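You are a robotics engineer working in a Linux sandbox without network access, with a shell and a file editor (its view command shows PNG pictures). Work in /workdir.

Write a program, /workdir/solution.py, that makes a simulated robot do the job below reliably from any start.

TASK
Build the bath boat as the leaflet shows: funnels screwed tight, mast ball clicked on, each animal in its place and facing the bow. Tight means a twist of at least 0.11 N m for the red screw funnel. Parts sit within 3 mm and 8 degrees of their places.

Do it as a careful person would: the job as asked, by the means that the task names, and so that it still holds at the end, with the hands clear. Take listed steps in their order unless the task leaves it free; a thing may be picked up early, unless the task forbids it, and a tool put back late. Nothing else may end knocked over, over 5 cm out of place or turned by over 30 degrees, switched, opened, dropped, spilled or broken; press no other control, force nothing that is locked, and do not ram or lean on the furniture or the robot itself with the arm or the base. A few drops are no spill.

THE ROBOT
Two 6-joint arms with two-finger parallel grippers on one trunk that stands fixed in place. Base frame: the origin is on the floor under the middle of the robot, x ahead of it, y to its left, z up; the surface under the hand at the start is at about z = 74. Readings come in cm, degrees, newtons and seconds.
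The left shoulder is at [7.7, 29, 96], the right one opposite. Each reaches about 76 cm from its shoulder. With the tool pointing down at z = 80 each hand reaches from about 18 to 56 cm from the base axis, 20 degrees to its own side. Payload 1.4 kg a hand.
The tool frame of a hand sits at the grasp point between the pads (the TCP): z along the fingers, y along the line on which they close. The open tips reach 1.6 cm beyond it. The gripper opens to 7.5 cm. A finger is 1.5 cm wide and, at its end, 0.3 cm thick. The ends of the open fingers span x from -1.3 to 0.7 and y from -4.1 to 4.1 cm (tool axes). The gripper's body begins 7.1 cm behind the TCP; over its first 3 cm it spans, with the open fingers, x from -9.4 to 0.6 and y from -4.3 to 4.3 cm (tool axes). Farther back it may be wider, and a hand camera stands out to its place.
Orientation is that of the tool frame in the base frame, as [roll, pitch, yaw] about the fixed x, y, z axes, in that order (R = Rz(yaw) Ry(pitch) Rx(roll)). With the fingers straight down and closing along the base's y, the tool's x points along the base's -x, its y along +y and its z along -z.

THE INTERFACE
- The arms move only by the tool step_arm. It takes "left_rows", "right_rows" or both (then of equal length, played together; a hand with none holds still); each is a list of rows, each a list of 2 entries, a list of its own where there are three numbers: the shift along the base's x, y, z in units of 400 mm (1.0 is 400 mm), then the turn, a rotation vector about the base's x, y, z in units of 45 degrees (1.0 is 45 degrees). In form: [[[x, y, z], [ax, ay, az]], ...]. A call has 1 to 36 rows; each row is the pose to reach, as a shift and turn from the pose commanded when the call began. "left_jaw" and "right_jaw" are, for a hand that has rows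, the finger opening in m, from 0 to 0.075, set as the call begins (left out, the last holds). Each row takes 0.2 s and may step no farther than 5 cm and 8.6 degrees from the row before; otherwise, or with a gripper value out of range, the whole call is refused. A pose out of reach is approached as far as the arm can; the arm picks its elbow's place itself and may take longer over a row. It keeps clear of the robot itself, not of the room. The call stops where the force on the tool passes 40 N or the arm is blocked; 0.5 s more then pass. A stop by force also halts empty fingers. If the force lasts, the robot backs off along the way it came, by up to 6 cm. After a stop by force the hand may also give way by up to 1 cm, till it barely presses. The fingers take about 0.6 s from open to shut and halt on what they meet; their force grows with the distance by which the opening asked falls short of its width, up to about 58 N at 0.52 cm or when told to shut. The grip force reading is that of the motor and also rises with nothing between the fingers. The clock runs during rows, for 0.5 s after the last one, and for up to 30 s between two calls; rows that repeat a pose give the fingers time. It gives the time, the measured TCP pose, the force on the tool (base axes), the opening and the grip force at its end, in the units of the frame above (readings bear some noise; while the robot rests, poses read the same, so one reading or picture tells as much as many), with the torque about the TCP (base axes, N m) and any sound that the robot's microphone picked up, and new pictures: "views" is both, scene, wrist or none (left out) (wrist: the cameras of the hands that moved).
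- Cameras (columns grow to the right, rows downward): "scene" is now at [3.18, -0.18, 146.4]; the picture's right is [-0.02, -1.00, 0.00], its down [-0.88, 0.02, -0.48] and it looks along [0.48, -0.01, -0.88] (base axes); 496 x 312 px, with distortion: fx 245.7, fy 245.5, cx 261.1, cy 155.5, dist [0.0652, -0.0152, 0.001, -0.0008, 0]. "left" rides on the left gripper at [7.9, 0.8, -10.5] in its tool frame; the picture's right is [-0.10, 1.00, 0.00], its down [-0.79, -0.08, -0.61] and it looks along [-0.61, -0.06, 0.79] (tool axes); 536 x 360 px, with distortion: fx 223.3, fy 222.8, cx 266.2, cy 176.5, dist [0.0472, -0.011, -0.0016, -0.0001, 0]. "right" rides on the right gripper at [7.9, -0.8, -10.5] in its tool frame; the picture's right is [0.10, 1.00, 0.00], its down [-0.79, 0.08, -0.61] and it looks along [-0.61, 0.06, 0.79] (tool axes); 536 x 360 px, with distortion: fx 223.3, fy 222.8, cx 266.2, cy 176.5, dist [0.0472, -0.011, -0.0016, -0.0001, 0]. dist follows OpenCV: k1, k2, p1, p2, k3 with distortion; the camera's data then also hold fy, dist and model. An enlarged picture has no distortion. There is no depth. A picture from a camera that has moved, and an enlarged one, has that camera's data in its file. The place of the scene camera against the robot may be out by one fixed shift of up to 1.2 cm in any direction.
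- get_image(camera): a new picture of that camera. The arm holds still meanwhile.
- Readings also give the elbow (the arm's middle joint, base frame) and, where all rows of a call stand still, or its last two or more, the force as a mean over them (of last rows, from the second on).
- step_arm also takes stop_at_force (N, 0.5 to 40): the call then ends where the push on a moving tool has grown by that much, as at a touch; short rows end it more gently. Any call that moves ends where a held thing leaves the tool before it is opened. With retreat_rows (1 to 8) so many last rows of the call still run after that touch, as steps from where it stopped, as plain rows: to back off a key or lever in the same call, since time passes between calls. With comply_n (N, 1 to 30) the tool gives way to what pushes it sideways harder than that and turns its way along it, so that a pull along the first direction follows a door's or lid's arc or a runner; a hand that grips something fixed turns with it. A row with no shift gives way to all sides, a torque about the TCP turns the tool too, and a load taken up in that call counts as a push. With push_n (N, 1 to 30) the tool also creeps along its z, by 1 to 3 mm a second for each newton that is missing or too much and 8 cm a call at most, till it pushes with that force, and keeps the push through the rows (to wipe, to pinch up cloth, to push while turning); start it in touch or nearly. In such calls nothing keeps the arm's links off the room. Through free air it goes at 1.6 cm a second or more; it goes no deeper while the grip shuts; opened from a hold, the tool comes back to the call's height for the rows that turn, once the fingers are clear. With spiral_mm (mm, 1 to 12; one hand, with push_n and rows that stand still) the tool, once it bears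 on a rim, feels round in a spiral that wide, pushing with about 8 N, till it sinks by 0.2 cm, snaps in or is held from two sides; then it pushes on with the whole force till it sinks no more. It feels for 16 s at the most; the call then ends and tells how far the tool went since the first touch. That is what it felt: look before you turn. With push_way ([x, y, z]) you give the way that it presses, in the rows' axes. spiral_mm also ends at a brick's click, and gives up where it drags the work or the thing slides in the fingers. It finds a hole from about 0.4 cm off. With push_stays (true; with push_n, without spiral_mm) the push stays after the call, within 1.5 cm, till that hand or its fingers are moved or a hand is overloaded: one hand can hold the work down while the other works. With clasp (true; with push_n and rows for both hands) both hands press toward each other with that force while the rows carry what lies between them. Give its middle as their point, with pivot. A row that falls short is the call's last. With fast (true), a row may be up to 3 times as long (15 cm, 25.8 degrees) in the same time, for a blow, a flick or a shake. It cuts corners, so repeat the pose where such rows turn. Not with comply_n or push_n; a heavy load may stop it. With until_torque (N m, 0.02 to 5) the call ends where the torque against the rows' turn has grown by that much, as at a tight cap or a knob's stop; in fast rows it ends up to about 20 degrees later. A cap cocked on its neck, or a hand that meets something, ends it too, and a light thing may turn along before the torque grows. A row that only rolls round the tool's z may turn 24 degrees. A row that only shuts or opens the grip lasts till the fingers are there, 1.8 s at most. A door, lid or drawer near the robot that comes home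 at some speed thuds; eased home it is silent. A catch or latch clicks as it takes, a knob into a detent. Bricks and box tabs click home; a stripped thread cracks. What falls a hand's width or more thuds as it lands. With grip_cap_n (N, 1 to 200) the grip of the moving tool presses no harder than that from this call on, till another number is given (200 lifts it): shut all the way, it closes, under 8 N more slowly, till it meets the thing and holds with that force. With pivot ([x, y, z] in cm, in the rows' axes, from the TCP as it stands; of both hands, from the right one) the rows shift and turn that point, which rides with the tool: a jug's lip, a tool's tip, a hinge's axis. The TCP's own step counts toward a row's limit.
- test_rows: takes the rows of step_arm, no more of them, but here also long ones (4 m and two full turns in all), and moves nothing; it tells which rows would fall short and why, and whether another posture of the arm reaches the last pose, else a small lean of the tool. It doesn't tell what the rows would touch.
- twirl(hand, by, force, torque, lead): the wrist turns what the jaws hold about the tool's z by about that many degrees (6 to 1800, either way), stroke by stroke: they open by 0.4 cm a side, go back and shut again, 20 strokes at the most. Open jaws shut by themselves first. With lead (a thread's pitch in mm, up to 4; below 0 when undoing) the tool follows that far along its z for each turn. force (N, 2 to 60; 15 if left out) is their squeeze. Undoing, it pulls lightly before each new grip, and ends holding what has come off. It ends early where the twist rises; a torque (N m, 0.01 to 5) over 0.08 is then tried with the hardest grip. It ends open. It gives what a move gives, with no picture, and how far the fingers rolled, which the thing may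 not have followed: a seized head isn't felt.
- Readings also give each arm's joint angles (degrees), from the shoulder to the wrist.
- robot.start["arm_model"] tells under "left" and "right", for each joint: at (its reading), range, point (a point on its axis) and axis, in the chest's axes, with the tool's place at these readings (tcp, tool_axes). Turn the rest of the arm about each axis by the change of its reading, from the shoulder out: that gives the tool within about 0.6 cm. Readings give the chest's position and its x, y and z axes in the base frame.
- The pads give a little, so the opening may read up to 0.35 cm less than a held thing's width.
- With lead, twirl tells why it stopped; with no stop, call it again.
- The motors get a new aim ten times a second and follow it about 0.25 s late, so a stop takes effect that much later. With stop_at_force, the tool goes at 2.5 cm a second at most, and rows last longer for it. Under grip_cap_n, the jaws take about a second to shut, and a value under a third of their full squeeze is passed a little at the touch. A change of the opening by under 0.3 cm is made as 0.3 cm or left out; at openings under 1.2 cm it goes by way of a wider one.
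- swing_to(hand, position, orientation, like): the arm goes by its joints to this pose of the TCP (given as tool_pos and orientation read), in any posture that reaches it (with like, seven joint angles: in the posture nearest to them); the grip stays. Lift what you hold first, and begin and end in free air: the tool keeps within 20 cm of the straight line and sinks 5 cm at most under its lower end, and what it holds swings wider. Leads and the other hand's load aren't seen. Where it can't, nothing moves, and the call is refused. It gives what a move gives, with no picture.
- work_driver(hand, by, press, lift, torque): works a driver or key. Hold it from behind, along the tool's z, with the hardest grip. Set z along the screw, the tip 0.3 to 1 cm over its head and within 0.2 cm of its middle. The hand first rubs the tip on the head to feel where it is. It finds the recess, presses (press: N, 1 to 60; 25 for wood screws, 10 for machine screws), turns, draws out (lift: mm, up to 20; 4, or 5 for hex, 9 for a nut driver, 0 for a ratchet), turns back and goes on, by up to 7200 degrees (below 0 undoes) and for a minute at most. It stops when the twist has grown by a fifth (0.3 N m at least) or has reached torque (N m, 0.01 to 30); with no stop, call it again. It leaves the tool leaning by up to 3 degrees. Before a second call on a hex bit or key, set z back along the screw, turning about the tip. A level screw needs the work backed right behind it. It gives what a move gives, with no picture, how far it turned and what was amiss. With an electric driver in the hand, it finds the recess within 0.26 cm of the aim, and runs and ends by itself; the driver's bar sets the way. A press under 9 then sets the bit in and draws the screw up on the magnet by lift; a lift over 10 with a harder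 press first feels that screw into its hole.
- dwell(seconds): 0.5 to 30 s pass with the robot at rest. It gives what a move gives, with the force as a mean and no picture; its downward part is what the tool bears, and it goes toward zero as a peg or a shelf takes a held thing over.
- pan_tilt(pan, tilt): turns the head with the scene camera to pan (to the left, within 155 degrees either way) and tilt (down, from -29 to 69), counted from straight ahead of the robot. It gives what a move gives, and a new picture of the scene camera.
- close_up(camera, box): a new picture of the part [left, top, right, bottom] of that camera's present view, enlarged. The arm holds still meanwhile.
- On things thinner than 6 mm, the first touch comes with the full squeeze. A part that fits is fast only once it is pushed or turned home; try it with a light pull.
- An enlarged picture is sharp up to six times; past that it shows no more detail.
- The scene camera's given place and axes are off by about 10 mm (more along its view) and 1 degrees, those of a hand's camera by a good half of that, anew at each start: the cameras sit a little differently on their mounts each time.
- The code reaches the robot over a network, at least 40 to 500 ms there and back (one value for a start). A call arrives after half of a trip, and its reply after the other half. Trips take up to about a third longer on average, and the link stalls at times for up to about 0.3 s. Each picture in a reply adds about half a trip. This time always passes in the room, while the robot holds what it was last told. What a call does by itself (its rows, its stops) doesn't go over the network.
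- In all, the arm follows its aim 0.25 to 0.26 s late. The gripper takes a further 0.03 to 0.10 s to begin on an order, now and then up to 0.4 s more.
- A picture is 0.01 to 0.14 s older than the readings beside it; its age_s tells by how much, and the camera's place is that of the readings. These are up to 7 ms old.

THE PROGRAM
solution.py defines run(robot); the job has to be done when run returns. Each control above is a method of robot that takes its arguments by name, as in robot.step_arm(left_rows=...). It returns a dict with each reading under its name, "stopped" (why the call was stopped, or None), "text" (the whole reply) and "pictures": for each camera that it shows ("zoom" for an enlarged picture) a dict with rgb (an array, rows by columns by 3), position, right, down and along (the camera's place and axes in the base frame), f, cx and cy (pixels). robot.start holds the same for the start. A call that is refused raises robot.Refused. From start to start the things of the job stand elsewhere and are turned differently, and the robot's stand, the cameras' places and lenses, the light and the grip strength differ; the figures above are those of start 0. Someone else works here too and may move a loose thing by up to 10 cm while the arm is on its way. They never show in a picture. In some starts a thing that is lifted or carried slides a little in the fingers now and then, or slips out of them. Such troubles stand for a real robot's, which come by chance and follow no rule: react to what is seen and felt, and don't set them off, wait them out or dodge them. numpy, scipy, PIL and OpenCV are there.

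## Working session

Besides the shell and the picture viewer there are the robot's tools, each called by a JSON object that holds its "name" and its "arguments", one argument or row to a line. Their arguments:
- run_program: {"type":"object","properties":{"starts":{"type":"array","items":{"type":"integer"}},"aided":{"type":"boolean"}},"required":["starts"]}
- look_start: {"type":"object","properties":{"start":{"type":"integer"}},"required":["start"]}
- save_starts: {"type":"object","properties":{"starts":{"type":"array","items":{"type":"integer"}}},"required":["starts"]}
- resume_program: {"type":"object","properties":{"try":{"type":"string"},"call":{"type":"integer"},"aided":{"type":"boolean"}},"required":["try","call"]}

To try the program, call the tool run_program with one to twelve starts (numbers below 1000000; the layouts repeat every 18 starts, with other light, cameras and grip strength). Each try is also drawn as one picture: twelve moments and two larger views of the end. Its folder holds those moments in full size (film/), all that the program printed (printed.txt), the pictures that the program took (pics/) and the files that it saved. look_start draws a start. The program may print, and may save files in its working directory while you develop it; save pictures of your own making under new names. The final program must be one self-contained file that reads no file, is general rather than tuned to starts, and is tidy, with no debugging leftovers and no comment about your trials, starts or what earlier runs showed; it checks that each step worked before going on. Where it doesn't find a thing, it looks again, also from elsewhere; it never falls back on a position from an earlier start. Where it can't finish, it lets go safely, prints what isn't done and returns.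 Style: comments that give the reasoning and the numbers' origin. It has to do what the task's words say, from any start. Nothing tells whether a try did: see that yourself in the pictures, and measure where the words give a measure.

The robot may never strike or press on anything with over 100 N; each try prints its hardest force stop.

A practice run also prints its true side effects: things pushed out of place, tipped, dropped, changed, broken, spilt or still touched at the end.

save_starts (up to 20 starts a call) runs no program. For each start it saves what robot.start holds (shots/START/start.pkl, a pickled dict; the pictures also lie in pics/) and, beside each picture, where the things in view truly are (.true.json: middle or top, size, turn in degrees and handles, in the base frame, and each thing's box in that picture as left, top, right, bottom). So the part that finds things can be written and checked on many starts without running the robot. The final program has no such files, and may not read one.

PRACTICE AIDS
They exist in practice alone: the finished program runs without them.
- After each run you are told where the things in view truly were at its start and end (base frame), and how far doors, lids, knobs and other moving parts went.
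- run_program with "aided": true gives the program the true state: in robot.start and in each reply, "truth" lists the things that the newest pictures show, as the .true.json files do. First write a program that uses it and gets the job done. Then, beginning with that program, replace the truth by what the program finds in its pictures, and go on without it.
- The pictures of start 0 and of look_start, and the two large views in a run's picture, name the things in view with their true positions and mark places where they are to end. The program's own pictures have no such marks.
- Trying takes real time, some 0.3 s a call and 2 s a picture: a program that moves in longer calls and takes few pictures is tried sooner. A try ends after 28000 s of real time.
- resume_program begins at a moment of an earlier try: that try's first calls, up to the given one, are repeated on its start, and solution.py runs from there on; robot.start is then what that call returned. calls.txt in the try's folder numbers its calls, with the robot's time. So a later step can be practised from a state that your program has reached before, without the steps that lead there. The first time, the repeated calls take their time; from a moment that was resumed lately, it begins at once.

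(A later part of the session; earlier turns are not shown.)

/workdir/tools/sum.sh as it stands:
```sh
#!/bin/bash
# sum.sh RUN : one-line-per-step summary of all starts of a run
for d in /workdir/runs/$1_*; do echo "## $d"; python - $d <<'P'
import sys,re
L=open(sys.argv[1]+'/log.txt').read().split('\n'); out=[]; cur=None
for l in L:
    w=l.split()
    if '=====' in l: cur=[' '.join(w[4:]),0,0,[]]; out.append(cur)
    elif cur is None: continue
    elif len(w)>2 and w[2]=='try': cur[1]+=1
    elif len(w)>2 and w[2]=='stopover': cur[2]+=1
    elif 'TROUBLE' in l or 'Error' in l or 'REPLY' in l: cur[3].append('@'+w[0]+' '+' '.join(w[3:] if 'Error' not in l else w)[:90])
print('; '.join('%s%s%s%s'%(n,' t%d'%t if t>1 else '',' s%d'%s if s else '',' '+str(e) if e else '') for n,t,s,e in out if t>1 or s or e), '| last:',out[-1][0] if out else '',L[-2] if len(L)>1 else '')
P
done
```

{"name": "run_program", "arguments": {
  "starts": [2,4,9,7,13]
}}

```text
start 2: the program ran to its end; ended at 333 s after 234 calls; force stops 0; side effects: none; picture: runs/023_start2/film.png
truly, at the start (base frame, cm): blue boat hull middle [51.8, -6.9, 80.1], turned -94.0 degrees; steel ballast bar middle [27.6, 24.1, 74.8], turned -97.0 degrees; cream boat deck middle [35.4, -5.9, 75.4], turned -82.0 degrees; white boat cabin middle [33.8, 32.5, 76.0], turned -16.0 degrees; green cabin roof middle [37.1, 21.5, 74.5], turned 35.0 degrees; brown boat mast middle [39.4, -37.2, 80.3], turned -83.0 degrees; striped lifebuoy middle [38.8, -43.4, 74.6], turned 113.0 degrees; striped lifebuoy middle [66.0, -27.5, 74.6], turned -107.0 degrees; yellow pennant middle [37.1, -31.1, 75.5], turned -140.0 degrees; giraffe body middle [45.5, -45.0, 77.4], turned -128.0 degrees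; giraffe head middle [48.1, -57.9, 75.8], turned 165.0 degrees; lion body middle [48.4, -28.3, 76.3], turned 144.0 degrees; lion head middle [68.5, -35.1, 75.8], turned 3.0 degrees; fox body middle [51.2, -34.5, 76.3], turned 91.0 degrees; fox head middle [28.6, -41.1, 75.7], turned 52.0 degrees; red screw funnel middle [45.6, 14.1, 75.8], turned 12.0 degrees
truly, at the end (base frame, cm): blue boat hull middle [34.1, -2.0, 80.1], turned -90.0 degrees; steel ballast bar middle [32.9, -5.7, 75.7], turned -174.0 degrees; red paddle wheel middle [34.0, 12.5, 77.3], turned -90.0 degrees; cream boat deck middle [49.4, -9.4, 75.4], turned -90.0 degrees; white boat cabin middle [33.8, 32.5, 76.0], turned -16.0 degrees; green cabin roof middle [37.1, 21.5, 74.5], turned 35.0 degrees; brown boat mast middle [39.4, -37.2, 80.3], turned -83.0 degrees; striped lifebuoy middle [38.8, -43.4, 74.6], turned 113.0 degrees; striped lifebuoy middle [66.0, -27.5, 74.6], turned -107.0 degrees; yellow pennant middle [37.1, -31.1, 75.5], turned -140.0 degrees; giraffe body middle [45.5, -45.0, 77.4], turned -128.0 degrees; giraffe head middle [48.1, -57.9, 75.8], turned 165.0 degrees; lion body middle [48.4, -28.3, 76.3], turned 144.0 degrees; lion head middle [68.5, -35.1, 75.8], turned 3.0 degrees; fox body middle [51.2, -34.5, 76.3], turned 91.0 degrees; fox head middle [28.6, -41.1, 75.7], turned 52.0 degrees
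<run_path>.Trouble: the ballast is out of reach

start 4: the program ran to its end; ended at 230 s after 150 calls; force stops 0; side effects: none; picture: runs/023_start4/film.png
truly, at the start (base frame, cm): blue boat hull middle [64.1, 3.7, 80.1], turned -180.0 degrees; steel ballast bar middle [68.1, 32.7, 74.8], turned 60.0 degrees; red paddle wheel middle [33.9, 26.0, 76.1], turned -10.0 degrees; cream boat deck middle [38.8, 5.0, 75.4], turned -90.0 degrees; white boat cabin middle [60.1, 24.2, 76.0], turned -25.0 degrees; green cabin roof middle [49.4, 39.8, 74.5], turned -65.0 degrees; brown boat mast middle [37.2, -20.9, 80.3], turned -104.0 degrees; striped lifebuoy middle [35.7, -35.4, 74.6], turned -80.0 degrees; striped lifebuoy middle [52.6, -31.2, 74.6], turned -163.0 degrees; yellow pennant middle [61.3, -40.1, 75.5], turned 52.0 degrees; giraffe body middle [49.8, -10.4, 77.4], turned -150.0 degrees; giraffe head middle [44.0, -22.4, 75.8], turned -167.0 degrees; lion body middle [50.2, -43.5, 76.3], turned -132.0 degrees; lion head middle [45.4, -15.8, 75.8], turned -169.0 degrees; fox body middle [62.4, -9.2, 76.3], turned -78.0 degrees; fox head middle [61.4, -16.6, 75.7], turned -100.0 degrees
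truly, at the end (base frame, cm): blue boat hull middle [36.6, 1.0, 82.5], turned -88.0 degrees; steel ballast bar middle [68.1, 32.7, 74.8], turned 60.0 degrees; red paddle wheel middle [33.9, 26.0, 76.1], turned -10.0 degrees; cream boat deck middle [39.3, 4.8, 75.4], turned -90.0 degrees; white boat cabin middle [60.1, 24.2, 76.0], turned -25.0 degrees; green cabin roof middle [49.4, 39.8, 74.5], turned -65.0 degrees; brown boat mast middle [37.2, -20.9, 80.3], turned -104.0 degrees; striped lifebuoy middle [35.7, -35.4, 74.6], turned -80.0 degrees; striped lifebuoy middle [52.6, -31.2, 74.6], turned -163.0 degrees; yellow pennant middle [61.3, -40.1, 75.5], turned 52.0 degrees; giraffe body middle [49.8, -10.4, 77.4], turned -150.0 degrees; giraffe head middle [44.0, -22.4, 75.8], turned -167.0 degrees; lion body middle [50.2, -43.5, 76.3], turned -132.0 degrees; lion head middle [45.4, -15.8, 75.8], turned -169.0 degrees; fox body middle [62.4, -9.2, 76.3], turned -78.0 degrees; fox head middle [61.4, -16.6, 75.7], turned -100.0 degrees
<run_path>.Trouble: the hull isn't where it was

start 9: the program ran to its end; ended at 154 s after 117 calls; force stops 0; side effects: boat deck on the floor; picture: runs/023_start9/film.png
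truly, at the start (base frame, cm): blue boat hull middle [53.8, -16.2, 80.1], turned -90.0 degrees; steel ballast bar middle [34.9, 6.5, 74.8], turned -162.0 degrees; red paddle wheel middle [49.4, 8.1, 76.1], turned 105.0 degrees; cream boat deck middle [37.0, -14.8, 75.4], turned -88.0 degrees; white boat cabin middle [45.6, 25.2, 76.0], turned -104.0 degrees; green cabin roof middle [36.3, 18.3, 74.5], turned 97.0 degrees; brown boat mast middle [42.2, -52.1, 80.3], turned -76.0 degrees; striped lifebuoy middle [60.2, -61.1, 74.6], turned -62.0 degrees; striped lifebuoy middle [47.8, -43.6, 74.6], turned -2.0 degrees; yellow pennant middle [59.0, -39.7, 75.5], turned 80.0 degrees; giraffe body middle [40.9, -35.2, 77.4], turned -103.0 degrees; giraffe head middle [67.7, -9.1, 75.8], turned 48.0 degrees; lion body middle [47.8, -51.2, 76.3], turned 176.0 degrees; lion head middle [66.3, -24.5, 75.8], turned 80.0 degrees; fox body middle [45.1, -60.0, 76.3], turned 24.0 degrees; fox head middle [55.0, -45.7, 75.7], turned 9.0 degrees
truly, at the end (base frame, cm): blue boat hull middle [53.8, -16.2, 80.1], turned -90.0 degrees; steel ballast bar middle [34.9, 6.5, 74.8], turned -162.0 degrees; red paddle wheel middle [49.4, 8.1, 76.1], turned 105.0 degrees; cream boat deck middle [11.7, -63.9, 1.4], turned 60.0 degrees; white boat cabin middle [45.6, 25.2, 76.0], turned -104.0 degrees; green cabin roof middle [36.3, 18.3, 74.5], turned 97.0 degrees; brown boat mast middle [42.2, -52.1, 80.3], turned -76.0 degrees; striped lifebuoy middle [60.2, -61.1, 74.6], turned -62.0 degrees; striped lifebuoy middle [47.8, -43.6, 74.6], turned -2.0 degrees; yellow pennant middle [59.0, -39.7, 75.5], turned 80.0 degrees; giraffe body middle [40.9, -35.2, 77.4], turned -103.0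 degrees; giraffe head middle [67.7, -9.1, 75.8], turned 48.0 degrees; lion body middle [47.8, -51.2, 76.3], turned 176.0 degrees; lion head middle [66.3, -24.5, 75.8], turned 80.0 degrees; fox body middle [45.1, -60.0, 76.3], turned 24.0 degrees; fox head middle [55.0, -45.7, 75.7], turned 9.0 degrees
<run_path>.Trouble: the deck is out of reach

start 7: the program ran to its end; ended at 237 s after 162 calls; force stops 0; side effects: none; picture: runs/023_start7/film.png
truly, at the start (base frame, cm): blue boat hull middle [54.1, 4.8, 80.1], turned -90.0 degrees; steel ballast bar middle [38.0, 29.5, 74.8], turned -2.0 degrees; red paddle wheel middle [33.1, 39.3, 76.1], turned -7.0 degrees; cream boat deck middle [37.3, 5.0, 75.4], turned -90.0 degrees; white boat cabin middle [52.7, 30.1, 76.0], turned 138.0 degrees; green cabin roof middle [56.2, 56.1, 74.5], turned 72.0 degrees; brown boat mast middle [47.2, -28.7, 80.3], turned -119.0 degrees; striped lifebuoy middle [40.4, -18.1, 74.6], turned 140.0 degrees; striped lifebuoy middle [71.3, 4.6, 74.6], turned 93.0 degrees; yellow pennant middle [71.0, -14.1, 75.5], turned 78.0 degrees; giraffe body middle [46.8, -20.7, 77.4], turned 146.0 degrees; giraffe head middle [68.7, -35.6, 75.8], turned 81.0 degrees; lion body middle [40.5, -26.7, 76.3], turned -21.0 degrees; lion head middle [57.0, -24.8, 75.8], turned -137.0 degrees; fox body middle [50.3, -34.6, 76.3], turned -19.0 degrees; fox head middle [31.6, -26.4, 75.7], turned -147.0 degrees
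truly, at the end (base frame, cm): blue boat hull middle [33.9, -1.0, 81.5], turned -90.0 degrees; cream boat deck middle [33.8, 4.2, 75.4], turned -90.0 degrees; green cabin roof middle [56.2, 56.1, 74.5], turned 72.0 degrees; brown boat mast middle [47.2, -28.7, 80.3], turned -119.0 degrees; striped lifebuoy middle [40.4, -18.1, 74.6], turned 140.0 degrees; striped lifebuoy middle [71.3, 4.6, 74.6], turned 93.0 degrees; yellow pennant middle [71.0, -14.1, 75.5], turned 78.0 degrees; giraffe body middle [46.8, -20.7, 77.4], turned 146.0 degrees; giraffe head middle [68.7, -35.6, 75.8], turned 81.0 degrees; lion body middle [40.5, -26.7, 76.3], turned -21.0 degrees; lion head middle [57.0, -24.8, 75.8], turned -137.0 degrees; fox body middle [50.3, -34.6, 76.3], turned -19.0 degrees; fox head middle [31.6, -26.4, 75.7], turned -147.0 degrees; red screw funnel middle [64.6, 8.8, 75.8], turned -140.0 degrees
<run_path>.Trouble: the hull isn't where it was

start 13: the program ran to its end; ended at 284 s after 191 calls; force stops 0; side effects: none; picture: runs/023_start13/film.png
truly, at the start (base frame, cm): blue boat hull middle [52.2, 3.7, 80.1], turned -87.0 degrees; steel ballast bar middle [37.3, 26.8, 74.8], turned -27.0 degrees; red paddle wheel middle [35.7, 35.7, 76.1], turned 179.0 degrees; cream boat deck middle [34.0, 4.5, 75.4], turned -100.0 degrees; white boat cabin middle [55.2, 31.2, 76.0], turned -94.0 degrees; green cabin roof middle [40.4, 53.4, 74.5], turned -163.0 degrees; brown boat mast middle [38.8, -34.1, 80.3], turned -91.0 degrees; striped lifebuoy middle [51.3, -20.5, 74.6], turned 78.0 degrees; striped lifebuoy middle [30.7, -23.1, 74.6], turned 178.0 degrees; yellow pennant middle [28.6, -38.9, 75.5], turned 5.0 degrees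; giraffe body middle [30.0, -33.4, 77.4], turned 82.0 degrees; giraffe head middle [41.4, -17.7, 75.8], turned 11.0 degrees; lion body middle [71.3, -3.5, 76.3], turned -99.0 degrees; lion head middle [62.6, -28.4, 75.8], turned -5.0 degrees; fox body middle [40.6, -39.3, 76.3], turned 41.0 degrees; fox head middle [41.7, -27.9, 75.7], turned -128.0 degrees
truly, at the end (base frame, cm): blue boat hull middle [34.0, 0.0, 80.1], turned -90.0 degrees; steel ballast bar middle [37.3, 26.8, 74.8], turned -27.0 degrees; red paddle wheel middle [33.9, 14.6, 77.3], turned 90.0 degrees; cream boat deck middle [53.5, -41.4, 75.4], turned 105.0 degrees; white boat cabin middle [55.2, 31.2, 76.0], turned -94.0 degrees; green cabin roof middle [40.4, 53.4, 74.5], turned -163.0 degrees; brown boat mast middle [38.8, -34.1, 80.3], turned -91.0 degrees; striped lifebuoy middle [51.3, -20.5, 74.6], turned 78.0 degrees; striped lifebuoy middle [30.7, -23.1, 74.6], turned 178.0 degrees; yellow pennant middle [28.6, -38.9, 75.5], turned 5.0 degrees; giraffe body middle [30.0, -33.4, 77.4], turned 82.0 degrees; giraffe head middle [41.4, -17.7, 75.8], turned 11.0 degrees; lion body middle [71.3, -3.5, 76.3], turned -99.0 degrees; lion head middle [62.6, -28.4, 75.8], turned -5.0 degrees; fox body middle [40.6, -39.3, 76.3], turned 41.0 degrees; fox head middle [41.7, -27.9, 75.7], turned -128.0 degrees
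<run_path>.Trouble: the wheel isn't to be seen
```

```bash
cd /workdir; tools/sum.sh 023
```

```text
## /workdir/runs/023_start13
wheel ["@177 the wheel isn't where it was put", "@183 the wheel isn't to be seen", "@187 the wheel isn't to be seen", "@191 the wheel isn't to be seen"] | last: wheel  191  279 end, real 195 s
## /workdir/runs/023_start2
wheel s1; ballast ['@210 the left arm stopped short (stopped in row 36 (left hand): the held thing left the tool; t', '@230 the ballast is out of reach', '@232 the ballast is out of reach', '@234 the ballast is out of reach'] | last: ballast  234  324 end, real 247 s
## /workdir/runs/023_start4
hull ['@102 the fingers missed the deck', "@127 the hull isn't where it was put", "@139 the hull isn't where it was", "@150 the hull isn't where it was"] | last: hull  150  230 end, real 146 s
## /workdir/runs/023_start7
hull ['@110 the right arm stopped short (stopped in row 7 (right hand): the held thing left the tool; ', '@125 the fingers missed the deck', "@150 the hull isn't where it was put", "@162 the hull isn't where it was"] | last: hull  162  237 end, real 153 s
## /workdir/runs/023_start9
hull ['@107 heard: thud, thud', '@107 the right arm stopped short (stopped in row 22 (right hand): the held thing left the tool;', '@113 the deck is out of reach', '@115 the deck is out of reach', '@117 the deck is out of reach'] | last: hull  117  153 end, real 106 s
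```

```bash
cd /workdir; ls; ls src; wc -c src/*; ls runs | tail -20
```

```text
F.json
P.json
cams.pkl
dev.json
pics
runs
scenes.pkl
shots
sight.pkl
solution.py
src
start0
tools
10_geom.py
20_mesh.py
25_shapes.py
30_linkage.py
35_parts.py
40_vision.py
42_eyes.py
45_arm.py
50_room.py
55_bench.py
60_planner.py
65_watch.py
70_handling.py
80_job.py
base0.py
dev.py
dev_models.py
kin0.py
x_cal.py
x_cam.py
x_job.py
x_pos.py
x_setup.py
x_str.py
x_tiles.py
  2416 src/10_geom.py
  5826 src/20_mesh.py
  8531 src/25_shapes.py
  4794 src/30_linkage.py
  6695 src/35_parts.py
 18813 src/40_vision.py
 11065 src/42_eyes.py
 10826 src/45_arm.py
  6688 src/50_room.py
 10829 src/55_bench.py
  9149 src/60_planner.py
  8351 src/65_watch.py
  9201 src/70_handling.py
  3325 src/80_job.py
  2294 src/base0.py
  6312 src/dev.py
  8933 src/dev_models.py
  1067 src/kin0.py
  4157 src/x_cal.py
  1178 src/x_cam.py
   395 src/x_job.py
  2758 src/x_pos.py
    42 src/x_setup.py
  1307 src/x_str.py
   869 src/x_tiles.py
145821 total
011_start0
011_start5
012_start6
013_start2
014_start2
015_start2
016_start2
017_start2
018_start2
019_start2
020_start2
021_start2
022_start2
022_start4
022_start9
023_start13
023_start2
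023_start4
023_start7
023_start9
```

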